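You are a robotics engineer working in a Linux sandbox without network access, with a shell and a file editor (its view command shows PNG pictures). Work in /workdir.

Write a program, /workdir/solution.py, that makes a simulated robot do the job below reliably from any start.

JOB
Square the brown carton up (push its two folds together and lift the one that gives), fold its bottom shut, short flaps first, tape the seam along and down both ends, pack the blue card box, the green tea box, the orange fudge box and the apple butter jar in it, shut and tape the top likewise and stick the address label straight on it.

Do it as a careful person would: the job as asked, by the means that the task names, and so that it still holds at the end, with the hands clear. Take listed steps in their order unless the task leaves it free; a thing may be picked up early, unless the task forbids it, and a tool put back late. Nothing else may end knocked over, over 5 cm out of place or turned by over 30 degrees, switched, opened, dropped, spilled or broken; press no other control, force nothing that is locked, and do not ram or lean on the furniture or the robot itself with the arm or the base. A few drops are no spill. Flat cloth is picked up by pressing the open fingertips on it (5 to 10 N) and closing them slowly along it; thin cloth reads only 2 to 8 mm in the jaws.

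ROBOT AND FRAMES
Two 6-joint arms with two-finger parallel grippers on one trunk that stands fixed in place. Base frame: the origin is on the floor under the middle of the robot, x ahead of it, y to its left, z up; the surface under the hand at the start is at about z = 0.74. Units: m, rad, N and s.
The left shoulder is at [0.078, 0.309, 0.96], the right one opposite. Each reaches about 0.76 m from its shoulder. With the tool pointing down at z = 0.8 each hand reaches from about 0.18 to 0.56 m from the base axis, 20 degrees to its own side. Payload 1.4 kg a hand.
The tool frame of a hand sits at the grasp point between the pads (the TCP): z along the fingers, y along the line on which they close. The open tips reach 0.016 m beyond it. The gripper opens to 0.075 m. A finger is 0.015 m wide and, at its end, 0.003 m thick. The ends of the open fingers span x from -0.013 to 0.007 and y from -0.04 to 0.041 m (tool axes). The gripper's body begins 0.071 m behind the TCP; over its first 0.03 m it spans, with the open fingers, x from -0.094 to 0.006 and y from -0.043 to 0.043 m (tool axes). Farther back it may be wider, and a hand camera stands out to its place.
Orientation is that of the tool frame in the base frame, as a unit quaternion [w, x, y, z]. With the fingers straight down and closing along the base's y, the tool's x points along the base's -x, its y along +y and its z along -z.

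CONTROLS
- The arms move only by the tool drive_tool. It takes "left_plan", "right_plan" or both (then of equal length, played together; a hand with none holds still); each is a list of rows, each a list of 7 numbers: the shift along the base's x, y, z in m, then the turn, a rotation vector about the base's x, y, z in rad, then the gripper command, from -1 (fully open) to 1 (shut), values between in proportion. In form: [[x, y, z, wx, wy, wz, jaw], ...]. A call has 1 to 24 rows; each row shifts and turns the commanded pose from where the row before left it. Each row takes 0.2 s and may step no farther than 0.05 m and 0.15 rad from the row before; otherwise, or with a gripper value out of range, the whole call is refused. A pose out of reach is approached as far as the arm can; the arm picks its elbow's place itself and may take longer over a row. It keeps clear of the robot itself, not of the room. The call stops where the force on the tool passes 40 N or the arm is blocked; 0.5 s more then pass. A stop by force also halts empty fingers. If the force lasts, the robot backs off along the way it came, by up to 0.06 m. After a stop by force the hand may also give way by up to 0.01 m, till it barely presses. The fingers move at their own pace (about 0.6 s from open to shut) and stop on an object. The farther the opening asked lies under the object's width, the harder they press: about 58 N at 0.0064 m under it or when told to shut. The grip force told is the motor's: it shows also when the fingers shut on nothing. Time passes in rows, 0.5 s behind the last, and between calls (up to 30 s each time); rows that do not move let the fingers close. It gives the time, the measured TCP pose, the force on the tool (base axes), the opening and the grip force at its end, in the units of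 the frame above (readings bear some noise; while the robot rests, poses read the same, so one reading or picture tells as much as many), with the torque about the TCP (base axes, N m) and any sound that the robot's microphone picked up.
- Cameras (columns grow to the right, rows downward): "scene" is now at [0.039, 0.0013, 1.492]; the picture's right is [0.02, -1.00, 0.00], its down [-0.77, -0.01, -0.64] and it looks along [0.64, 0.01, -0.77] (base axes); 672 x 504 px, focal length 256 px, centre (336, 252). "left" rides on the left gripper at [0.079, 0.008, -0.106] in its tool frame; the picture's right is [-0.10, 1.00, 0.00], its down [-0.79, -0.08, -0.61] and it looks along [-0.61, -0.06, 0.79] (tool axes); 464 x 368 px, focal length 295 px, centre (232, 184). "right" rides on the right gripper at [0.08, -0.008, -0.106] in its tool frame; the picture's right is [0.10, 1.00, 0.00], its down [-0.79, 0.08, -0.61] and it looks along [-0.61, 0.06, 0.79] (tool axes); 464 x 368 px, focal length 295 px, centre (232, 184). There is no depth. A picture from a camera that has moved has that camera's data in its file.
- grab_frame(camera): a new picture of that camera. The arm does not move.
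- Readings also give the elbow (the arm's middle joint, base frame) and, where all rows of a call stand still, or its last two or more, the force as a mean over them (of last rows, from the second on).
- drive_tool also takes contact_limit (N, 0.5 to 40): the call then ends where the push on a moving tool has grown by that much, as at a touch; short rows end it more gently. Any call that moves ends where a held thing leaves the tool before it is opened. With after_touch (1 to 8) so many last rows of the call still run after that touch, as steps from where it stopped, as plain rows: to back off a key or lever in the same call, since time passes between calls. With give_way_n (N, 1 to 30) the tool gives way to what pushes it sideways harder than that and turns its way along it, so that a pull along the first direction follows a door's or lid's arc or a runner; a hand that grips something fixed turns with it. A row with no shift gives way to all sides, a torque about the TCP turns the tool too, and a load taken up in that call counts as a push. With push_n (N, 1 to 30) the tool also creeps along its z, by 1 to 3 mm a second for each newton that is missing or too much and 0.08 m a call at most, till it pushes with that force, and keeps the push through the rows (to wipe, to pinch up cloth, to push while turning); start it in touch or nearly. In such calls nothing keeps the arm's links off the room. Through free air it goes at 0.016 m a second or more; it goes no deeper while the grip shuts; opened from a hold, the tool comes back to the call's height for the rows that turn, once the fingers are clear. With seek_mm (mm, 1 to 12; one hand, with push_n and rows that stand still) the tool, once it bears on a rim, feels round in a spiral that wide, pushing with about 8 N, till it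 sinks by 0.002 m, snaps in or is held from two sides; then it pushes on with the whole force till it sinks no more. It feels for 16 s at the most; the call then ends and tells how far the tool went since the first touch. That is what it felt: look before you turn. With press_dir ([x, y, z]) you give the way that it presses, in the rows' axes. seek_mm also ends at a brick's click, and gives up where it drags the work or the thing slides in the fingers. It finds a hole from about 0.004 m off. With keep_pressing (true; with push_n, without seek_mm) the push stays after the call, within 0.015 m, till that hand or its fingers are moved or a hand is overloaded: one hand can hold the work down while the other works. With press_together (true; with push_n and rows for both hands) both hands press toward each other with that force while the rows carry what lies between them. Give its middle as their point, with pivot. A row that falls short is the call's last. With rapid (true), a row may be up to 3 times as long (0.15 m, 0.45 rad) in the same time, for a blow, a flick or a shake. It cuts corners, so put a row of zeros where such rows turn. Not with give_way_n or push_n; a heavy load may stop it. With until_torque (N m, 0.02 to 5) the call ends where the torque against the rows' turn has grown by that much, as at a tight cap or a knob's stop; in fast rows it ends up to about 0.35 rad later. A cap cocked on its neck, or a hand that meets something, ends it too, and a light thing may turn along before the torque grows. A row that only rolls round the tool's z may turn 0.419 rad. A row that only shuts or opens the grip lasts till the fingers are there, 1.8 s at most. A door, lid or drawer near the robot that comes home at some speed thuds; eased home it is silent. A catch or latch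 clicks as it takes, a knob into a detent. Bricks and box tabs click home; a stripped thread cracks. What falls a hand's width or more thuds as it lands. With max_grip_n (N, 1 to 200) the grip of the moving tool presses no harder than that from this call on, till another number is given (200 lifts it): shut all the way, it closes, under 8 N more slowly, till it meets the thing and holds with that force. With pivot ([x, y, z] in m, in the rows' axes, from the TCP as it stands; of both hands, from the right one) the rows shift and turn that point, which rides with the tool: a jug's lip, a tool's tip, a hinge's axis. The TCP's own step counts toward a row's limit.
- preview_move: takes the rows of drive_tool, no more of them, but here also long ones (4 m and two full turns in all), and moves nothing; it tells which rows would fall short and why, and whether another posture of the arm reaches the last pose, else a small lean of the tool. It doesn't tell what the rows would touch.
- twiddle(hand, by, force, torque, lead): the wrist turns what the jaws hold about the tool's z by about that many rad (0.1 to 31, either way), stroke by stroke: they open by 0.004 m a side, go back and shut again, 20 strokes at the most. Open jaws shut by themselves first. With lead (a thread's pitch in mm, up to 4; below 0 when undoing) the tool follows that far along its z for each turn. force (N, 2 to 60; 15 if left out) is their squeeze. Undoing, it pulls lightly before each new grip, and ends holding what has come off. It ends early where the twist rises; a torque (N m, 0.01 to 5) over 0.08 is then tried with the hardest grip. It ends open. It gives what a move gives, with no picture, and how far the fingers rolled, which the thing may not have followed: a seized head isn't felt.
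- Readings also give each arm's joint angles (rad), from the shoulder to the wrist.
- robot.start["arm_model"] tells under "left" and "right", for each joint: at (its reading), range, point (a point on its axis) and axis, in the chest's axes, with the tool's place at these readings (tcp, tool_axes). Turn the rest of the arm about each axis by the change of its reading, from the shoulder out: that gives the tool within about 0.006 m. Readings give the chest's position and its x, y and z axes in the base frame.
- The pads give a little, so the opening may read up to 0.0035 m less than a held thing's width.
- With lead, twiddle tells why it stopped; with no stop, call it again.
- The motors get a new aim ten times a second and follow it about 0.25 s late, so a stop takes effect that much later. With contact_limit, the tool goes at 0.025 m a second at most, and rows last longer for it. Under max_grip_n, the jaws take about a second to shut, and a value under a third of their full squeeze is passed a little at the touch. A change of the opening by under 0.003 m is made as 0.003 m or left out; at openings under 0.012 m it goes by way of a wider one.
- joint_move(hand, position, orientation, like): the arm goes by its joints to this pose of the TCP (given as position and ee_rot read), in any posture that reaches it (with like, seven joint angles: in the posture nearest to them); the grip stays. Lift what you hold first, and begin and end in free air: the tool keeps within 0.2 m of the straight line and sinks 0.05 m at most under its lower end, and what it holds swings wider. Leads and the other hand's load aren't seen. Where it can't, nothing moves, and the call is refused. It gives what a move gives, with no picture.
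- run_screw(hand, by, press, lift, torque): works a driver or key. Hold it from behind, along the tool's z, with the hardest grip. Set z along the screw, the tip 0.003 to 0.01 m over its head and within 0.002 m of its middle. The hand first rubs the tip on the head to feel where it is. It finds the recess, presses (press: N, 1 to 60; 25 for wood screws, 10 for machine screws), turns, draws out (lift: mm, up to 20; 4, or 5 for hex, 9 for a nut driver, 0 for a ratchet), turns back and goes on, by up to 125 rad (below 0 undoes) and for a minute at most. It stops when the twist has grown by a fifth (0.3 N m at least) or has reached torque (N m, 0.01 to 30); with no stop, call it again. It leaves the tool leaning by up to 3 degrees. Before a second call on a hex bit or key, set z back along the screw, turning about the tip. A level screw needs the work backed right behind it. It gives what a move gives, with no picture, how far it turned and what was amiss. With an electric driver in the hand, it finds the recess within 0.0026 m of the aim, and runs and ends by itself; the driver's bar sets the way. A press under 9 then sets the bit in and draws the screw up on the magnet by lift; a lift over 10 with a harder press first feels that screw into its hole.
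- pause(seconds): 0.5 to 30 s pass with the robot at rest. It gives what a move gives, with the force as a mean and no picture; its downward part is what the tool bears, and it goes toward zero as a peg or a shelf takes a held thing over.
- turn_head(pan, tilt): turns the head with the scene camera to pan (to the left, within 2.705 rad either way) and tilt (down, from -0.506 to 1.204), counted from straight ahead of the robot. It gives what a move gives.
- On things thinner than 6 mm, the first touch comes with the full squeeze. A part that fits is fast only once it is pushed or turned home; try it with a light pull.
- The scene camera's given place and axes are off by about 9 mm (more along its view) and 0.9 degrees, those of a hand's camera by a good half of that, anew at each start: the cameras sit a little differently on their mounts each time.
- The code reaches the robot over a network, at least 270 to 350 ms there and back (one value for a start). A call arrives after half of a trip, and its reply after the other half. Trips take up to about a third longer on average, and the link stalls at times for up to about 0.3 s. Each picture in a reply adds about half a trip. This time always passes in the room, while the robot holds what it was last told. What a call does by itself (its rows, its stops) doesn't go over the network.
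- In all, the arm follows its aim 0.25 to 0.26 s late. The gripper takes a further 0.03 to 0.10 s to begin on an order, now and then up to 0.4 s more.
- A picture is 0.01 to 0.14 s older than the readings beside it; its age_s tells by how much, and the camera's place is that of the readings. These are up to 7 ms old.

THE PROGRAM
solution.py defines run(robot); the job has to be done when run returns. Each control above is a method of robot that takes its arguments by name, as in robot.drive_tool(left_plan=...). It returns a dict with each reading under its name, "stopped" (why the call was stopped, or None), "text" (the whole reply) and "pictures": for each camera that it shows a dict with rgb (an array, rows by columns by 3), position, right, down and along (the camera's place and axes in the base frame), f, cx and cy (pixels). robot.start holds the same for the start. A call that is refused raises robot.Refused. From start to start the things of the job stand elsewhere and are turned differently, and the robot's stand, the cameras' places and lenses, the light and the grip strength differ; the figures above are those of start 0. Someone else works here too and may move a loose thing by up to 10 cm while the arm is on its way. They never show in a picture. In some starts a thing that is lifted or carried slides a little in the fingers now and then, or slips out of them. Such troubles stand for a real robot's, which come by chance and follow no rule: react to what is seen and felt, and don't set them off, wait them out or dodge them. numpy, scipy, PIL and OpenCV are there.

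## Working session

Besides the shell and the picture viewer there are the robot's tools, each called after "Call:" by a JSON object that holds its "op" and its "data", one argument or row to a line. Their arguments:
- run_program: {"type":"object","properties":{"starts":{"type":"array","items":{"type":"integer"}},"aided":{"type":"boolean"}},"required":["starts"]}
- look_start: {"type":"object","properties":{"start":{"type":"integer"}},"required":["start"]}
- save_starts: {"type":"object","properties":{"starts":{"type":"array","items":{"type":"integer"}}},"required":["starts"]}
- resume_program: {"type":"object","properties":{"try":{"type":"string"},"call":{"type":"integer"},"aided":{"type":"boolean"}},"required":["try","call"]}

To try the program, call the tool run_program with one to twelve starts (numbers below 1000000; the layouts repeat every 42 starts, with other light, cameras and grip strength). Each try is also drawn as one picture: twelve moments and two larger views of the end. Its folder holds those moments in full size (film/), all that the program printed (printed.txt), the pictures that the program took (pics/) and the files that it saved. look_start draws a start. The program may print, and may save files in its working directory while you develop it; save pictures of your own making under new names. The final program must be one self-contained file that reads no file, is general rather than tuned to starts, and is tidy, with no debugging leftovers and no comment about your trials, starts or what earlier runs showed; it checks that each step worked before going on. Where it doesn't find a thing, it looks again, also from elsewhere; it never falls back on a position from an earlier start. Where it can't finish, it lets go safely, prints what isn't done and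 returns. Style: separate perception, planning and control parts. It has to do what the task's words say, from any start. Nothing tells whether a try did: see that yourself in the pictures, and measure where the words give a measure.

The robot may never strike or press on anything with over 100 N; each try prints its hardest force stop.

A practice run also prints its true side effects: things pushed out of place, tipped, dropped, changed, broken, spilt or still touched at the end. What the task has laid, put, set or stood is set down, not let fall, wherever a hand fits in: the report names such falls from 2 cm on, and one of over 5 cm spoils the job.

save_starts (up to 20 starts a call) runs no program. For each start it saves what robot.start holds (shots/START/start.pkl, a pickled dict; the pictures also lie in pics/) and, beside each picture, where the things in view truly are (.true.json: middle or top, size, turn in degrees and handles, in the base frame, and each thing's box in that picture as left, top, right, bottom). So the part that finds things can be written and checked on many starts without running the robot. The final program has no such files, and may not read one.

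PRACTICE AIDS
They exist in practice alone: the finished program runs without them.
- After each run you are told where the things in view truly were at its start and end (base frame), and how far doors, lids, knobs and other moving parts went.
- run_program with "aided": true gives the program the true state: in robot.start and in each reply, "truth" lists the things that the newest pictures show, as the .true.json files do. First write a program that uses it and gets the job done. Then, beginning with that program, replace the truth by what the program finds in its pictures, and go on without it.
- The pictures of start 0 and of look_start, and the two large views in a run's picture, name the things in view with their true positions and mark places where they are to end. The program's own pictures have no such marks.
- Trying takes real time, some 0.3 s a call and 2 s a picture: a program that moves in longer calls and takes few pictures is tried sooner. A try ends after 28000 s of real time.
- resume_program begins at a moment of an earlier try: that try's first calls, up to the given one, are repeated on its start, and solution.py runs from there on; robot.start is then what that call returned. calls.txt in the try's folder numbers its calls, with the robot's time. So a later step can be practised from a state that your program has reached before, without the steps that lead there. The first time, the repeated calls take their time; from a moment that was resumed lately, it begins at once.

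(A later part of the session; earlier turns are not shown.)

```bash
cd /workdir; cat src/60_scripts.py
```

```text
# ======================================================================================
# Planning: the moves of each step
# ======================================================================================

def showing_postures(arm, view, room):
    """Postures in which the shut fingers' tip is seen, clear of the arm, against a plain ground."""
    random = np.random.default_rng(0)
    tips = random.uniform((0.24, -0.2, 0.86), (0.52, 0.42, 1.0), (12000, 3)) * (1, arm.side, 1) + (0, -0.1, 0)
    turns = Rotation.random(len(tips), random).as_matrix()
    joints, margin = arm.solve(tips - turns @ TIP, turns)
    fine = (margin > 0.15) & (turns[:, 2, 2] < 0) & view.read(view.plain(), tips)
    joints, rays = joints[fine], (view.origin - tips[fine]) / length(view.origin - tips[fine])[:, None]
    centres, radii = arm.balls(joints)
    apart = length(np.cross(centres - tips[fine, None], rays[:, None])) - radii
    return joints[(apart[:, FINGER_BALLS:].min(1) > 0.022) & (room.clearance(arm, joints) > 0.04)]



def tilted(lean, left=0.0, roll=0.0):
    """Tool axes: straight down, rolled, then tilted to point to the left and away from the robot."""
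    return Ry(-lean) @ Rx(left) @ Rz(roll) @ DOWN


def downward(force):
    return vectors(0, 0, -np.asarray(force))


def plan_drag(flat, target, room):
    """Slide the flat carton under the open fingertips."""
    spin, lean = choices(range(-90, 91, 30), (-10, 0, 10))
    frames = flat.toward(target, V(0, 0, 0, 0.25, 0.5, 0.75, 1, 1, 1))
    heights = V(0.06, 0.016, 0.008, 0.008, 0.008, 0.008, 0.008, 0.016, 0.06)
    path = Path(RIGHT, vectors(-0.01, -0.08, heights), Rz(spin) @ tilted(lean), OPEN,
                downward(10 * (heights < 0.01))).within(frames)
    points = frames.place(flat.frame.local(flat.points())[:, None])
    space = room.space(points).min(0)
    if space.min() < min(space[0], space[-1], 0.01) - 0.002:
        raise Setback('there is no room to slide the carton')
    return choose((lean / 15) ** 2 + (spin / 150) ** 2, (room, path)) + Plan(moved=[points])


def plan_squaring(flat, room, most=140):
    """The left fingertip pins the ledge of the lower flap; the right one pushes the far fold up."""
    lead = -Carton.WALL / 2 - Carton.FLAP
    lean, left, y = choices((25, 21), (-10, -25, -40), (-0.02, 0.015))
    turn = tilted(lean, left, -90)

    def pin(ahead, heights, pushes=NIL):
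        return room, Path(LEFT, vectors(lead + np.array(ahead), y, heights), turn, 0, pushes).within(flat.frame)
    plan = choose((25 - lean) / 5 + (left + 10) ** 2 / 900 + 30 * (y + 0.02),
                  pin(-0.015, V(0.06, 0.006, 0), downward([0, 0, 8])),
                  pin([-0.012, -0.008, 0.012], 0.006),
                  pin([0.012], 0.003, V(1, 0, -10)),
                  pin([0.012, -0.01, -0.01], V(0.007, 0.03, 0.07)))

    lean, roll = choices((0, -8, 8, 16), (0, -25, 25))
    shared = room.beside(plan.paths[2])

    def fold(shear, clear=0.0, force=0.0):
        over = ramp(shear, 100, 130)
        y = -0.11 - 0.16 * cosd(shear) - 0.0035 * sind(shear) + over * 0.015 * cosd(shear) - 0.002 * (1 - over)
        z = 0.0035 + 0.16 * sind(shear) - 0.0035 * cosd(shear) - over * 0.015 * sind(shear) - 0.012 * (1 - over)
        points = vectors(lead + 0.02 + 0.06 * over, y - clear, np.maximum(z, 0) + np.maximum(clear - 0.015, 0) * 3)
        return shared, Path(RIGHT, points, tilted(lean, 22, roll), 0, vectors(0, force, 0)).within(flat.frame)
    start = flat.shear if flat.shear > 12 else 0.0
    arc = np.r_[start + V(2, 5, 8, 12, 16), np.arange(start + 22, most, 8), most]
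    plan += choose((lean / 10) ** 2 + (roll / 25) ** 2,
                   fold(start, V(0.035, 0.015, 0.011, -0.004), V(0, 0, 0, 6 if start == 0 else 0)),
                   fold(arc, 0, np.interp(arc, (0, 20, 60), (6, 5, 1.5))),
                   fold(np.r_[np.linspace(most, 75, 7), 75], V(0, 0, 0, 0, 0, 0, 0, 0.025)))
    return plan + sweep(room, np.vstack([replace(flat, shear=shear).points() for shear in (2, 60, 100, most)]))


def plan_raising(arm, tube, target, room):
    """Hook the upper lead flap of the lying carton, pinch it and stand the carton on its tail."""
    tail = Carton.WALL / 2 + (2 * Carton.CARD if tube.tail_shut else Carton.FLAP)
    high = Carton.WIDE + Carton.CARD
    askew, first, last, along = choices((0, 25, 45), (30, 40), (75, 65), (0, 0.04))
    edge = vectors(-tail - Carton.WALL / 2 - Carton.FLAP, arm.side * along, high - Carton.CARD / 2)
    turn = Rz(-arm.side * askew) @ tilted(90, 0, -90 * arm.side)

    def tipped(angles, shares, lift=0.0):
        """Frames on the edge on which the carton stands."""
        frames = tube.toward(target, shares)
        return frames.child(vectors(tail * (1 - shares) - high / 2 * shares, 0, lift), Ry(angles))

    def phase(angles, pitch, shares, lift=0.0, over=0.0, back=0.0, gap=OPEN):
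        pivot = tipped(angles, shares, lift)
        grasp = Frame(pivot.place(edge), tipped(pitch, shares).axes)
        points = vectors(0.012, 0, over) - np.asarray(back)[..., None] * turn[..., 2]
        return room, Path(arm, points, turn, gap, spot=NIL).within(grasp)
    parts = np.linspace(0, 1, 7)
    plan = choose((askew / 45) ** 2 + (first - 30) / 25 + (75 - last) / 25 + 12 * along,
                  phase(0, first, 0, over=V(0.02, 0.025), back=V(0.06, 0)),
                  phase(first * parts, first, 0, over=0.036),
                  phase(first, first, 0, over=0.036 * (1 - parts), gap=OPEN * (1 - parts)),
                  phase(first + (last - first) * parts, first + (last - first) * parts, parts,
                        V(0.008, 0.012, 0.012, 0.012, 0.012, 0.012, 0.012), gap=0),
                  phase(last, last, 1, over=-0.036 * parts, gap=OPEN * parts),
                  phase(last + (90 - last) * parts, last, 1, over=-0.036),
                  phase(90, last, 1, over=-0.022, back=V(0, 0.045)))
    shares = V(0, 0, 0.3, 0.6, 1, 1)
    body = tube.frame.child(V(tail, 0, 0)).local(tube.points())
    return plan + sweep(room, tipped(V(15, 35, 45, 55, 70, 90), shares).place(body[:, None]))


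def plan_ends(frames, room, rise=0.05):
    """Clamp the carton's end walls between the edges of the outer pads and take it through frames."""
    plan = Plan()
    first, last = (Frame(frames.origin[i], frames.axes[i]) for i in (0, -1))
    for arm in ARMS:
        inward, lean = choices((35, 28, 42), range(-10, 61, 10))

        def phase(frame, out, up=0.0, force=0.0):
            return room, Path(arm, vectors(0, arm.side * (Carton.LONG / 2 + 0.0018 + out), up),
                              tilted(lean, -arm.side * inward), OPEN, vectors(0, -arm.side * force, 0.13 * force),
                              (0, arm.side * OPEN / 2, 0.014)).within(frame)
        plan += choose((inward - 35) ** 2 / 100 + (lean / 70) ** 2,
                       phase(first, V(0.03, 0.015, 0, 0), V(rise, 0, 0, 0), V(0, 0, 0, 5)),
                       phase(frames, 0, 0, 5),
                       phase(last, V(0, 0.015, 0.03), V(0, 0, rise)))
        room = room.beside(plan.paths[1])
    return plan


def plan_tumble(carton, tube, room):
    """Lift the carton by its upper near corners, so that it swings over, and lay it on its far wall."""
    angles = np.arange(0, 91, 7.5)
    shares = ramp(angles, 5, 45)
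    half = (Carton.WIDE + Carton.CARD) / 2
    lift = np.interp(angles, (0, 15, 40, 50, 85, 90), (0, 0.01, 0.01, -0.003, -0.003, 0))
    pivots = carton.toward(tube, shares).child(
        vectors(half * (1 - shares) - (Carton.WALL / 2 + Carton.FLAP) * shares, 0, lift))
    tipped = pivots.child(NIL, Ry(angles))
    grips = Frame(tipped.at(0.022 - 2 * half, 0, carton.rim.origin[2] - TABLE_Z - 0.02), pivots.axes)
    body = carton.frame.child(V(half, 0, 0)).local(carton.points())
    return plan_ends(grips, room) + sweep(room, tipped.place(body[:, None]))


def plan_shift(carton, target, room):
    """Slide the shut carton along the table."""
    frames = carton.toward(target, np.linspace(0, 1, 5))
    return (plan_ends(frames.child(V(0, 0, carton.rim.origin[2] - TABLE_Z - 0.025)), room)
            + sweep(room, frames.place(carton.frame.local(carton.points())[:, None])))


def flap_keys(outward, angles, lever, along, clear=0.005, force=1.0):
    """Points, in the rim's frame, and pushes of a fingertip behind the flap on the given side."""
    short = outward[1] != 0
    hinge = outward * (Carton.LONG if short else Carton.WIDE) / 2 - short * 0.004 * UP
    angles, lever, along, clear, force = (np.asarray(value, float)[..., None]
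                                          for value in (angles, lever, along, clear, force))
    blade, back = cosd(angles) * UP - sind(angles) * outward, cosd(angles) * outward + sind(angles) * UP
    moment = (0.12 + 0.1 * np.radians(angles)) * (1 if short else 1.3) * ramp(angles, -6, 8)
    return hinge + along * np.abs(np.cross(outward, UP)) + lever * blade + clear * back, -force * moment / lever * back


NEAR, FAR, TO_LEFT, TO_RIGHT = V(-1, 0, 0), V(1, 0, 0), V(0, 1, 0), V(0, -1, 0)


def plan_short_flaps(carton, room):
    """Fold both short flaps; the left hand holds its one down, the right bends its one well over."""
    rim, boxes = carton.rim, replace(carton, near=0, far=0).boxes()
    room = room.touching(*boxes[:4], boxes[4], boxes[6])
    angles = np.r_[-6, np.arange(0, 91, 10)]
    askew, roll = choices((0, -12, 12), (0, -15, 15))

    def left(angle, clear=0.005, force=1.0, extra=NIL, shift=NIL):
        points, pushes = flap_keys(TO_LEFT, angle, 0.053, 0.022, clear, force)
        turn = Rz(askew) @ tilted(0, -np.interp(angle, (0, 90), (58, 68)), roll)
        return room, Path(LEFT, points + shift, turn, 0, pushes + extra).within(rim)
    plan = choose((askew / 15) ** 2 + (roll / 15) ** 2,
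                  left(V(-6, -6), V(0.04, 0.015), shift=np.outer((0.05, 0), UP)),
                  left(angles),
                  left(V(94), force=0, extra=downward(17)),
                  left(V(90, 90, 90), V(0.008, 0.02, 0.04), 0, shift=np.outer((0, 0.02, 0.08), TO_LEFT)))

    lean, inward, upright, roll = choices((15, 30, 45), (45, 32, 20), (8, 18), (90, 70, 50))
    shared = room.beside(plan.paths[2])

    def right(angle, clear=0.005, force=1.0, shift=NIL):
        share = np.interp(angle, (0, 90, 140), (0, 0.6, 1))
        points, pushes = flap_keys(TO_RIGHT, angle, 0.055, share * (upright - 8) / 500, clear, force)
        turn = tilted(lean + (upright - lean) * share, inward + (12 - inward) * ramp(angle, 30, 140), roll)
        return shared, Path(RIGHT, points + shift, turn, 0, pushes).within(rim)
    return plan + choose((lean / 60) ** 2 + ((45 - inward) / 25) ** 2 + ((90 - roll) / 50) ** 2,
                         right(V(-6, -6), V(0.03, 0.015), shift=np.outer((0.04, 0), UP)),
                         right(angles),
                         right(V(100, 110, 120, 130, 140, 148)),
                         right(V(140, 120, 100, 80, 70), V(0.005, 0.005, 0.005, 0.005, 0.03), 0))


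HOLD_GAP = 0.054


def plan_long_flaps(carton, room, *beside):
    """The right hand folds the near flap; the left folds the far one and then holds both."""
    rim, boxes = carton.rim, replace(carton, far=0).boxes()
    angles = np.r_[-6, np.arange(0, 91, 10)]
    lean, left_by, roll = choices((35, 25, 45), (0, 20, 35), (0, 60, 90, -90))
    shared = room.touching(*boxes[:4], boxes[6]).beside(*beside)

    def right(angle, clear=0.005, force=1.0, extra=NIL, shift=NIL):
        points, pushes = flap_keys(NEAR, angle, 0.06, -0.01 * ramp(angle, 30, 90), clear, force)
        return shared, Path(RIGHT, points + shift, tilted(lean, left_by, roll), 0, pushes + extra).within(rim)
    plan = choose(((lean - 35) / 20) ** 2 + ((left_by - 20) / 40) ** 2,
                  right(V(-6, -6), V(0.025, 0.015), shift=np.outer((0.06, 0), UP)),
                  right(angles),
                  right(V(90), 0.004, 0, downward(15)),
                  right(V(90, 90), V(0.01, 0.06), 0))

    askew, left_by = choices((0, -15, 15, -30), (-48, -40, -56))
    shared = room.touching(*boxes[:4]).beside(plan.paths[2])

    def left(angle, clear=0.003, force=1.0, extra=NIL, shift=NIL):
        points, pushes = flap_keys(FAR, angle, 0.055, 0.06, clear, force)
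        return shared, Path(LEFT, points + shift, Rz(askew) @ tilted(0, left_by, -90), HOLD_GAP,
                            pushes + extra, (0, HOLD_GAP / 2, 0.016)).within(rim)
    plan += choose((askew / 20) ** 2 + ((left_by + 48) / 12) ** 2,
                   left(V(-6, -6), 0.015, shift=np.outer((0.06, 0), UP)),
                   left(angles),
                   left(V(90), 0.002, 0, downward(17)))
    hold = plan.paths[-1]
    plan.paths[-1] = replace(hold, points=hold.tcp() + hold.turns @ TIP, spot=TIP)
    return plan


GUN_GRASP = Frame(V(-0.197, 0.0325, Gun.MIDDLE - 0.004), tilted(8, 0, 180))
GUN_GAP = 0.062


def in_hand(thing, grasp):
    """Points of a thing in the frame of the tool that has it by the given grasp."""
    return grasp.local(thing.frame.local(thing.points(0.06)))


def grasping(arm, frame, grasp, gap, *rises):
    """The tool at a grasp of the thing with the given frame, raised by each of the heights."""
    return Path(arm, grasp.origin, grasp.axes, gap, spot=NIL).within(frame).shifted(np.outer(rises, UP))


def plan_gun_lift(gun, room):
    """Take the gun by its handle, as it is held for taping."""
    grasp = Frame(GUN_GRASP.origin[None, None], GUN_GRASP.axes)
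    held = in_hand(gun, GUN_GRASP)
    return choose([0], (room.touching(*gun.boxes()[1:]), grasping(RIGHT, gun.frame, grasp, GUN_GAP, 0.09, 0)),
                  (room, replace(grasping(RIGHT, gun.frame, grasp, 0, 0.02, 0.1), held=held)))


def plan_gun_slide(gun, target, room):
    """Slide the gun along the table by its handle."""
    roll, lean = choices((0, 180), (10, 22))
    grasp = Frame(GUN_GRASP.origin + vectors(-0.03 * (roll == 0), 0, 0), tilted(lean, 0, roll))
    frames = gun.toward(target, np.linspace(0, 1, 5))
    return (choose(0 * roll, (room.touching(*gun.boxes()[1:]), grasping(RIGHT, gun.frame, grasp, GUN_GAP, 0.09, 0)),
                   (room, grasping(RIGHT, frames, grasp, 0, 0.002)),
                   (room, grasping(RIGHT, target.frame, grasp, GUN_GAP, 0, 0.09)))
            + sweep(room, frames.place(gun.frame.local(gun.points())[:, None])))


def plan_taping(carton, grasp, room):
    """Roll the tape up the right wall, along the seam and down the left wall, where it is cut."""
    rim, top = carton.rim, replace(carton, near=90, right=90, far=90, left=90).boxes()[:8]
    wall = Carton.LONG / 2 + 0.015
    upright = np.array([(0, 0, -1), (0, -1, 0), (-1, 0, 0)], float)
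    held = in_hand(Gun(0, 0, 0), grasp)
    room = room.touching(*top)
    last, = choices((55, 60))

    def phase(*keys):
        y, z, share, sideways, down = np.array(keys, float).T
        turn = Rx((last - 92) * share + 2) @ upright @ grasp.axes
        return room, Path(RIGHT, vectors(0, y, z), turn, 0, vectors(0, sideways, -down),
                          grasp.local(Gun.MIDDLE * UP), held).within(rim)
    plan = choose((last - 55) / 10,
                  phase((-wall - 0.04, 0.03, 0, 0, 0), (-wall - 0.03, -0.05, 0, 0, 0), (-wall - 0.003, -0.055, 0, 0, 0)),
                  phase((-wall, -0.055, 0, 4.5, 0), (-wall, 0, 0, 4.5, 0)),
                  phase((-wall, 0.012, 0, 2.5, 0), (-wall, 0.02, 0, 2.5, 0), (-0.11, 0.02, 0, 0, 0),
                        (-0.11, 0.014, 0, 0, 5)),
                  phase((-0.03, 0.014, 0.05, 0, 5)),
                  phase((0.1, 0.014, 1, 0, 5)),
                  phase((0.118, 0.012, 1, 0, 3), (wall + 0.008, 0.008, 1, 0, 0), (wall + 0.008, -0.008, 1, 0, 0),
                        (wall, -0.008, 1, -4.5, 0)),
                  phase((wall, -0.055, 1, -4.5, 0)),
                  phase((wall + 0.012, -0.02, 1, 0, 0), (wall + 0.012, 0.05, 0.7, 0, 0), (-0.12, 0.06, 0, 0, 0)))

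    toward, tilt, roll, y = choices((45, 30, 60, 75), (45, 60), range(0, 360, 45), (0.05, 0.02))
    press = Path(LEFT, vectors(0.06, y, V(0.035, 0.008, 0.002)), Rz(toward) @ tilted(-tilt, 0, roll), 0,
                 downward([0, 0, 20])).within(rim)
    gun = plan.paths[3] + plan.paths[4] + plan.paths[6]
    return plan + choose(10 * (0.05 - y) + (tilt - 45) / 50, (room.beside(gun.divided([4, 3]), plan.paths[7]), press))


def good_grasp(good, spin, lean, left=0.0):
    depth = min(good.size[2] - 0.004, 0.022) - 0.03 * np.abs(sind(left)) * (good.size[2] < 0.03)
    turn = Rz(spin) @ tilted(lean, left)
    return Frame(vectors(0, 0, good.size[2] - depth) - turn @ TIP, turn)


def with_held(plan, good):
    """The plan of taking a good and carrying it, with the good in the hand on its middle paths."""
    take = plan.paths[0]
    held = Frame(take.tcp()[-1], take.turns[-1]).local(good.points(0.03))
    plan.paths[1:-1] = [replace(path, held=held) for path in plan.paths[1:-1]]
    return plan


def plan_move(arm, good, target, room):
    """Take a good across its width and set it down elsewhere. Jaws that come askew turn it square."""
    leans = (0, 15, 30, 45, -15, -30, -45)
    spin, lean, askew, left = (choices(range(0, 360, 30), leans, [0], [0]) if good.round
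                               else choices((0, 180), leans, (0, -18, 18), (0, -8, 8)))
    meeting, grasp = good_grasp(good, spin + askew, lean, left), good_grasp(good, spin, lean, left)
    gap = min(OPEN, good.size[1] + 0.024)
    plan = choose((lean / 30) ** 2 + (askew / 12) ** 2 + (left / 6) ** 2,
                  (room, grasping(arm, good.frame, meeting, gap, 0.07, 0)),
                  (room, grasping(arm, good.frame, meeting, 0, 0.07)),
                  (room, grasping(arm, target.frame, grasp, 0, 0.07, 0)),
                  (room, grasping(arm, target.frame, grasp, gap, 0, 0.07)))
    return with_held(plan, good) + sweep(room, target.points())


# Where each good goes: its side of the seam, its inner face's distance from it, and what it lies on.
STOWAGE = {'blue card box': (1, 0.007, None), 'green tea box': (-1, 0.012, None),
           'apple butter jar': (1, 0.012, 'blue card box'), 'orange fudge box': (-1, 0.014, 'green tea box')}
PACKING_LEAN = -12


def stowed(good, carton, along=0.02, tilt=0.0, inward=0.0):
    """The good's frame at its place in the carton, tilted about its inner lower edge."""
    side, inner, under = STOWAGE[good.name]
    floor = 2 * Carton.CARD + sum(below.size[2] for below in GOODS if below.name == under)
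    edge = carton.frame.child(vectors(side * (inner - inward), along, floor), Ry(-side * tilt))
    return edge.child(V(side * good.size[1] / 2, 0, 0), Rz(-90))


def plan_stowing(good, carton, room):
    """The right hand, which fits the carton only lengthwise, sets in a good that it holds."""
    tilt, along = choices((14, 10, 18), (0.022, 0.015))
    depth = carton.rim.origin[2] + Carton.FLAP + 0.022 - stowed(good, carton).origin[2]
    side = STOWAGE[good.name][0]
    place = stowed(good, carton, along, tilt * V(0, 0.6, 1, 1) + side * V(14, 0, 0, 0), V(0.036, 0.016, 0, 0))
    way_in = grasping(RIGHT, place, good_grasp(good, 0, PACKING_LEAN), 0, depth, 0.06, 0.02, 0)
    room = room.touching(*carton.boxes())
    return choose(((tilt - 14) / 8) ** 2 + (0.022 - along) * 30, (room, way_in),
                  (room, replace(way_in[:, ::-1], gaps=good.size[1] + 0.013)))


def plan_packing(good, carton, room):
    """Take a good from the table and stow it."""
    spin, = choices(range(0, 360, 30) if good.round else (0, 180))
    grasp, outside = good_grasp(good, spin, PACKING_LEAN), room.holding(*carton.boxes())
    plan = choose(0 * spin, (outside, grasping(RIGHT, good.frame, grasp, min(OPEN, good.size[1] + 0.024), 0.07, 0)),
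                  (outside, grasping(RIGHT, good.frame, grasp, 0, 0.07)))
    return with_held(plan + plan_stowing(good, carton, room), good)


def plan_labelling(feeder, carton, room):
    """The left hand draws the label off and lays it along one half of the top; the right rubs it down."""
    rim, top = carton.rim.child(V(0, 0, Carton.CARD / 2)), carton.boxes()
    askew, roll, half = choices((0, 15, -15, 30, -30, 45), (-90, 90), (-1, 1))
    hold = vectors(-LABEL[0] / 2 + 0.016, 0.018 * sind(askew) * 2, 0)

    def at_feeder(gap, back, up):
        turn = Rz(-askew) @ tilted(78, 0, roll)
        points = hold + vectors(-np.array(back) * cosd(askew), np.array(back) * sind(askew), up)
        return room.holding(*top).touching(feeder.boxes()[0]), Path(LEFT, points, turn, gap).within(feeder.label())

    def at_carton(gap, back, up):
        label = rim.child(vectors(0.038 * half, 0.008, 0), Rz(-90))
        points = hold + vectors(-np.array(back) * cosd(askew), np.array(back) * sind(askew), up)
        return (room.holding(feeder.boxes()[0]).touching(*top),
                Path(LEFT, points, Rz(-askew) @ tilted(68, 0, roll), gap).within(label))
    plan = choose((askew / 15) ** 2 + (roll > 0) / 2,
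                  at_feeder(0.026, (0.05, 0.036, 0), (0.03, 0, 0)),
                  at_feeder(0, (0.01, 0.03, 0.05, 0.05), (0.003, 0.013, 0.043, 0.11)),
                  at_carton(0, (-0.014, -0.014, -0.008, -0.003, 0), (0.11, 0.068, 0.04, 0.02, 0.007)),
                  at_carton(0.009, (0, 0.03, 0.06), (0.011, 0.014, 0.06)))

    middle = np.sign(rim.local(plan.paths[2].points[-1])[0]) * 0.038
    lean, roll = choices((30, 40, -30), (0, 45, 90, -45, -90))

    def rub(across, along, up, force):
        return Path(RIGHT, vectors(middle + np.array(across), along, up), tilted(lean, 15, roll), 0,
                    downward(force)).within(rim)
    room = room.holding(feeder.boxes()[0]).touching(*top)
    return plan + choose((lean / 60) ** 2, (room.beside(plan.paths[2][-1:]), rub(0, -0.025, (0.04, 0.006, 0), (0, 0, 8))),
                         (room, rub((0, 0.02, 0.02, -0.02, -0.02), (0.058, 0.058, -0.042, -0.042, 0.058), 0, 7)),
                         (room, rub(-0.02, 0.058, (0.005, 0.05), 0)))
```

```bash
cd /workdir; cat src/70_control.py; cat e_cal.py; cat t_places.py; cat dv.py; cat mock.py
```

```text
# ======================================================================================
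# Control
# ======================================================================================

class Driver:
    """Moves the arms along paths. A push is made by aiming beyond the place with the soft joints."""

    def __init__(self, robot):
        self.robot = robot
        self.reading = dict(robot.start)
        self.heard = []
        self.aim, self.key, self.bias, self.give = {}, {}, {}, {}
        self.load = dict.fromkeys(ARMS)         # weight and its centre in the tool frame
        for arm in ARMS:
            self.restart(arm, self.gap(arm))

    def joints(self, arm):
        return np.array(self.reading[f'{arm.name}_joint angles'])[[0, 1, 3, 4, 5, 6]]

    def pose(self, arm):
        return Frame(*arm.chain(self.joints(arm))[:2])

    def read_pose(self, arm):
        """The pose as the robot reckons it, in which its rows count."""
        w, x, y, z = self.reading[f'{arm.name}_ee_rot']
        return Frame(V(*self.reading[f'{arm.name}_position']), Rotation.from_quat([x, y, z, w]).as_matrix())

    def gap(self, arm):
        return self.reading[f'{arm.name}_finger_gap']

    def where(self, arm, spot=TIP):
        return self.pose(arm).place(spot)

    def here(self, arm):
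        """The hand's measured pose as a path of one key."""
        key, pose = self.key[arm], self.pose(arm)
        return replace(key, points=pose.place(key.spot), turns=pose.axes, pushes=NIL)

    def error(self, arm):
        """From where the hand's spot is to where it should be."""
        key = self.key[arm]
        return key.points[0] - self.where(arm, key.spot)

    def restart(self, arm, gap, held=None):
        pose = self.pose(arm)
        self.aim[arm] = self.read_pose(arm)
        self.key[arm] = Path(arm, pose.place(TIP), pose.axes, gap, held=held)
        self.bias[arm] = self.give[arm] = NIL

    def call(self, name, **arguments):
        try:
            reply = getattr(self.robot, name)(**arguments)
        except self.robot.Refused as refusal:
            raise Setback(f'{name} was refused: {refusal}') from None
        self.reading.update(reply)
        if reply.get('heard'):
            self.heard.append(reply['heard'])
        return reply

    def pause(self, seconds):
        self.call('pause', seconds=seconds)

    def command(self, paths, **options):
        """Send the keys of the paths, which are close together, as rows."""
        courses = {}
        for path in paths:
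            arm = path.arm
            joints = replace(path, pushes=path.pushes + self.bias[arm]).aims()[0]
            if self.load[arm]:
                weight, centre = self.load[arm]
                joints = joints + weight * arm.jacobian(path.joints()[0], centre)[..., 2] / Arm.STIFFNESS
            tcp, turns = arm.ideal(joints.clip(Arm.LOW + (0.02, 0.02, 0.4, 0.02, 0.1, 0.02), Arm.HIGH - 0.02))[:2]
            courses[arm] = (Path(arm, self.aim[arm].origin, self.aim[arm].axes, path.gaps[0], spot=NIL)
                            + Path(arm, tcp, turns, path.gaps, spot=NIL))
        counts = np.max([course.steps(0.048) for course in courses.values()], 0)
        courses = {arm: course[:1] + course.divided(counts) for arm, course in courses.items()}
        for first in range(0, counts.sum(), 24):
            plans = {}
            for arm, course in courses.items():
                part = course[first:first + 25]
                plans[f'{arm.name}_plan'] = np.c_[np.diff(part.points, axis=0),
                                                  turn_between(part.turns[:-1], part.turns[1:]),
                                                  np.clip(1 - 2 * part.gaps[1:] / OPEN, -1, 1)].tolist()
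            reply = self.call('drive_tool', **plans, **options)
            for arm, course in courses.items():
                last = min(first + 24, len(course) - 1)
                self.aim[arm] = Frame(course.points[last], course.turns[last])
            if reply['stopped'] or 'out of reach' in reply['text']:
                for path in paths:
                    self.restart(path.arm, self.key[path.arm].gaps[0], path.held)
                raise Setback(reply['stopped'] or 'an arm fell short')
        for path in paths:
            self.key[path.arm] = path[-1:].shifted(-self.give[path.arm])

    def follow(self, *paths, step=0.02, every=200, steer=(), press=(), guard=None):
        """Go along the paths together, looking at the readings after every so many rows.

        Arms in steer are brought back to their paths. Arms in press are steered across their push
        and go along it as far as it takes to keep it up. A lag over guard ends the move.
        """
        courses = [self.key[path.arm] + path for path in paths]
        if any(course[1:].joints()[1].min() < -0.02 for course in courses):
            raise Setback('the move is out of reach')
        counts = np.max([course.steps(step) for course in courses], 0)
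        courses = [course.divided(counts) for course in courses]
        for first in range(0, counts.sum(), every):
            self.command([course[first:first + every].shifted(self.give[course.arm]) for course in courses])
            for path in paths:
                if guard and length(self.error(path.arm)) > guard:
                    raise Setback(f'the {path.arm.name} hand met something')
                if path.arm in steer or path.arm in press:
                    self.correct(path.arm, path.arm in press)

    def correct(self, arm, pressing=False):
        key, error = self.key[arm], self.error(arm)
        directions = np.eye(3)
        self.give[arm] = NIL
        if pressing and length(key.pushes[0]) > 1:
            normal, *across = np.linalg.svd(key.pushes)[2]
            directions = np.array(across)
            self.give[arm] = -normal * np.clip(error @ normal, -0.025, 0.025)
        jacobian = arm.jacobian(self.joints(arm), key.spot) @ directions.T
        softness = jacobian.T @ (jacobian / Arm.STIFFNESS[:, None])
        bias = self.bias[arm] + 0.6 * np.linalg.solve(softness, directions @ error) @ directions
        self.bias[arm] = bias * min(1, (4 if pressing else 7) / max(length(bias), 1e-9))

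    def settle(self, *arms, within=0.0015, tries=5):
        """Work off what friction leaves between free hands and their places."""
        for _ in range(tries):
            off = [arm for arm in arms if length(self.error(arm)) > within]
            if not off:
                break
            for arm in off:
                self.correct(arm)
            self.command([self.key[arm] for arm in off])

    def relax(self, *arms):
        """Stop pushing and stay where the hands are."""
        for arm in arms:
            self.bias[arm] = self.give[arm] = NIL
            self.key[arm] = replace(self.here(arm), pushes=self.key[arm].pushes)
        self.follow(*[self.here(arm) for arm in arms])

    def grip(self, arm, gap, force=200):
        """Move the fingers alone and tell the opening that they come to."""
        self.key[arm] = replace(self.key[arm], gaps=gap)
        jaw = float(np.clip(1 - 2 * gap / OPEN, -1, 1))
        self.call('drive_tool', **{f'{arm.name}_plan': [[0] * 6 + [jaw]]}, max_grip_n=force)
        return self.gap(arm)

    def travel(self, path, room):
        """Go through free air to the first key of a path."""
        arm, goal = path.arm, replace(path[:1], pushes=NIL)
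        room = room.beside(self.here(other(arm)))
        gap = max(goal.gaps[0], self.gap(arm)) if goal.held is None else self.gap(arm)
        postures = [self.joints(arm), *room.route(arm, self.joints(arm), goal.joints()[0][0], gap, goal.held)]
        stride = 0.11 if goal.held is None else 0.07
        joints = np.concatenate([[*np.linspace(a, b, int(np.abs(b - a).max() / stride) + 2)[1:], b]
                                 for a, b in zip(postures, postures[1:])])
        tcp, turns = arm.chain(joints)[:2]
        self.bias[arm] = self.give[arm] = NIL
        self.command([replace(goal, points=tcp + turns @ goal.spot, turns=turns)])
        pose, aim = self.read_pose(arm), self.aim[arm]
        off, skew = pose.origin - aim.origin, turn_between(aim.axes, pose.axes)
        if goal.held is None and length(off) < 0.04:
            share = 0.9 if length(off) > 0.008 or length(skew) > 0.06 else 0.3
            self.aim[arm] = Frame(aim.origin + share * off, turn_of(share * skew) @ aim.axes)


def run(robot):
    robot=Dev(robot); C=Calibration(); d=Driver(robot,C)
    room=Room([BASE.box((.1,-1,0),(1.2,1,.83)),BASE.box((.56,-.6,0),(1.2,.1,1.02))])
    def park(a): d.travel(Path(a,*a.chain(Arm.PARKED)[:2],spot=NIL),room)
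    def look():
        p=d.call('grab_frame',camera='scene')['pictures']['scene']; return Camera.of(p),View(Camera.of(p).adjusted(C.errors),p['rgb'])
    try:
        for a in ARMS: park(a)
        d.call('turn_head',pan=0,tilt=1.05); cam,v=look()
        v.hidden|=v.mask([PLATFORM.corners()],2)
        for a in ARMS: v.hide(*a.balls(Arm.PARKED))
        tb=find_table(v); lf=find_leaflet(v,tb); room=Room([BASE.box((.1,-1,0),(1.2,1,.815))]+lf.boxes()); v.hidden|=~v.mask(tb.hulls())
        for a in ARMS:
            Q=showing_postures(a,v,room.beside(d.here(other(a)))); out=[]
            for i in range(8):
                k=np.linalg.det(C.doubt(cam,a,Q)).argmax(); q=Q[k]; Q=Q[length(Q-q)>.4]
                try: d.travel(Path(a,*a.chain(q)[:2],spot=NIL),room)
                except Setback as e: print(e); continue
                cam,w=look(); s=(cam,a,d.readings(a)); u=find_fingertip(w,v,d.pose(a),int(3*np.sqrt(C.doubt(*s).diagonal().max()))+2)
                out.append('-' if u is None else '%.1f'%length(u-C.pixel(C.errors,*s)))
                if u is not None: C.add(u,*s)
            print(len(Q),*out,np.degrees(C.offsets(a)).round(1)); park(a)
    except Setback as e: print(e)
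    robot.save()
from core import *
import pickle,time,sys
LAY=pickle.load(open('layouts.pkl','rb'))
def scene(n):
    tb,lf,fd,gun,ct,*G=LAY[n]; ct=Carton(*ct); tb=Table(*tb)
    lf=Leaflet(*lf) if lf else Leaflet(tb.x+.42,tb.y-.02,0)
    gun=Gun(*gun) if gun else Gun(max(tb.x+.36,ct.x+.14),ct.y-.43,0)
    return Scene(tb,lf,Feeder(*fd),gun,ct,{g.name:replace(g,x=x,y=y,yaw=w) for g,(x,y,w) in zip(GOODS,G)})
import core,collections
_cheapest=core.cheapest
def cheapest(options,planner,compare=10):
    C=collections.Counter()
    def p(o):
        try: return planner(o)
        except Setback as e: C[str(e)[:60]]+=1; raise
    try: return _cheapest(options,p,compare)
    except Setback:
        if len(options)>2: raise Setback(str(dict(C)))
        raise
core.cheapest=cheapest
f=lambda t:'%2.0f %3.0f %3.0f'%(t.x*100,t.y*100,t.yaw)
if __name__=='__main__':
  for n in map(int,sys.argv[1:]) if sys.argv[1:] else range(42):
    S=scene(n); t=time.time(); out='%2d '%n
    try:
        P=choose_places(S); out+=' | '.join(f(c) for c in(P.flat,P.upturned,P.lying,P.upright))+(' stay' if P.flat is S.carton else '     ')
        g,pl=plan_gun_parking(S,P); out+=' gun '+('home      ' if g is S.gun else f(g)); S.gun=g; out+=' clear '
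        for g in sorted(S.goods.values(),key=lambda g:-g.y):
            if P.in_the_way(g): S.goods[g.name],pl=plan_clearing(g,S,P); out+=g.name[0]+pl.paths[0].arm.name[0].upper()
        S.carton=P.upright; out+=' pack '
        for name in STOWAGE:
            g=S.goods[name]
            try: plan_packing(g,S.carton,S.room(g,S.carton)); out+=name[0]
            except Setback: plan_passing(g,S); out+=name[0].upper()
            del S.goods[name]
    except Setback as e:
        import traceback; out+=' !! %s %s'%(e,[fr.name for fr in traceback.extract_tb(e.__traceback__)][1:3])
    print(out,'%.0fs'%(time.time()-t),flush=True)
import pickle,glob,cv2,numpy as np
def logs(run,start='*'):
    for d in sorted(glob.glob(f'/workdir/runs/{run}_start{start}'),key=lambda d:int(d.split('start')[1])):
        try: L=pickle.load(open(d+'/log.pkl','rb'))
        except FileNotFoundError: continue
        for e in L: e['pic']['rgb']=cv2.imdecode(e['pic']['rgb'],1); e['T']={t['name']:t for t in e.get('truth') or []}
        yield int(d.split('start')[1]),L
def mont(ims,c,name='a'):
    ims=list(ims)
    while len(ims)%c: ims.append(ims[0]*0)
    cv2.imwrite(f'/workdir/v/{name}.png',np.vstack([np.hstack(ims[i:i+c]) for i in range(0,len(ims),c)])[...,::-1])
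def pose(e,a):
    from core import Frame,V,Rotation
    w,x,y,z=e[a.name+'_ee_rot']; return Frame(V(*e[a.name+'_position']),Rotation.from_quat([x,y,z,w]).as_matrix())
def joints(e,a): return np.array(e[a.name+'_joint angles'])[[0,1,3,4,5,6]]
np.set_printoptions(precision=1,suppress=True,linewidth=200)
"""mock.py START: run solution.py against a kinematic stand-in"""
import sys,pickle,runpy,os,time,numpy as np
from scipy.spatial.transform import Rotation as Rot
G=runpy.run_path('/workdir/solution.py'); os.chdir('/tmp')
class Mock:
    class Refused(Exception): pass
    def __init__(s,n):
        s.start=pickle.load(open(f'/workdir/shots/{n}/start.pkl','rb')); s.t=0; s.n=0; s.start['truth']=__import__('json').load(open(f'/workdir/shots/{n}/pics/000_scene.true.json'))['things']
        s.c={a:a.chain(np.array(s.start[a.name+'_joint angles'])[[0,1,3,4,5,6]])[:2] for a in G['ARMS']}; s.g={a:.075 for a in s.c}
    def rep(s):
        r={'stopped':None,'text':'','time':s.t,'pictures':s.start['pictures']}; s.n+=1
        for a,(p,R) in s.c.items():
            q,m=a.solve(p,R); x,y,z,w=Rot.from_matrix(R).as_quat(); h=a.name
            r.update({h+'_position':p,h+'_ee_rot':[w,x,y,z],h+'_joint angles':np.insert(q,2,0),h+'_finger_gap':s.g[a]})
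        return r
    def drive_tool(s,left_plan=None,right_plan=None,**k):
        for a,pl in zip(G['ARMS'],(left_plan,right_plan)):
            for row in pl or []:
                assert np.linalg.norm(row[:3])<=.05 and np.linalg.norm(row[3:6])<=.15,row
                p,R=s.c[a]; s.c[a]=p+row[:3],Rot.from_rotvec(row[3:6]).as_matrix()@R; s.g[a]=.0375*(1-row[6])
                if a.solve(*s.c[a])[1]<-.01: print('IK',a.name,a.solve(*s.c[a]))
        s.t+=.2*len(left_plan or right_plan)+.9; return s.rep()
    def __getattr__(s,n): return lambda **k:s.rep()
if __name__=='__main__':
    for n in sys.argv[1:]:
        t=time.time(); m=Mock(n); G['run'](m); print(m.n,'calls',round(time.time()-t,1),'s')
```

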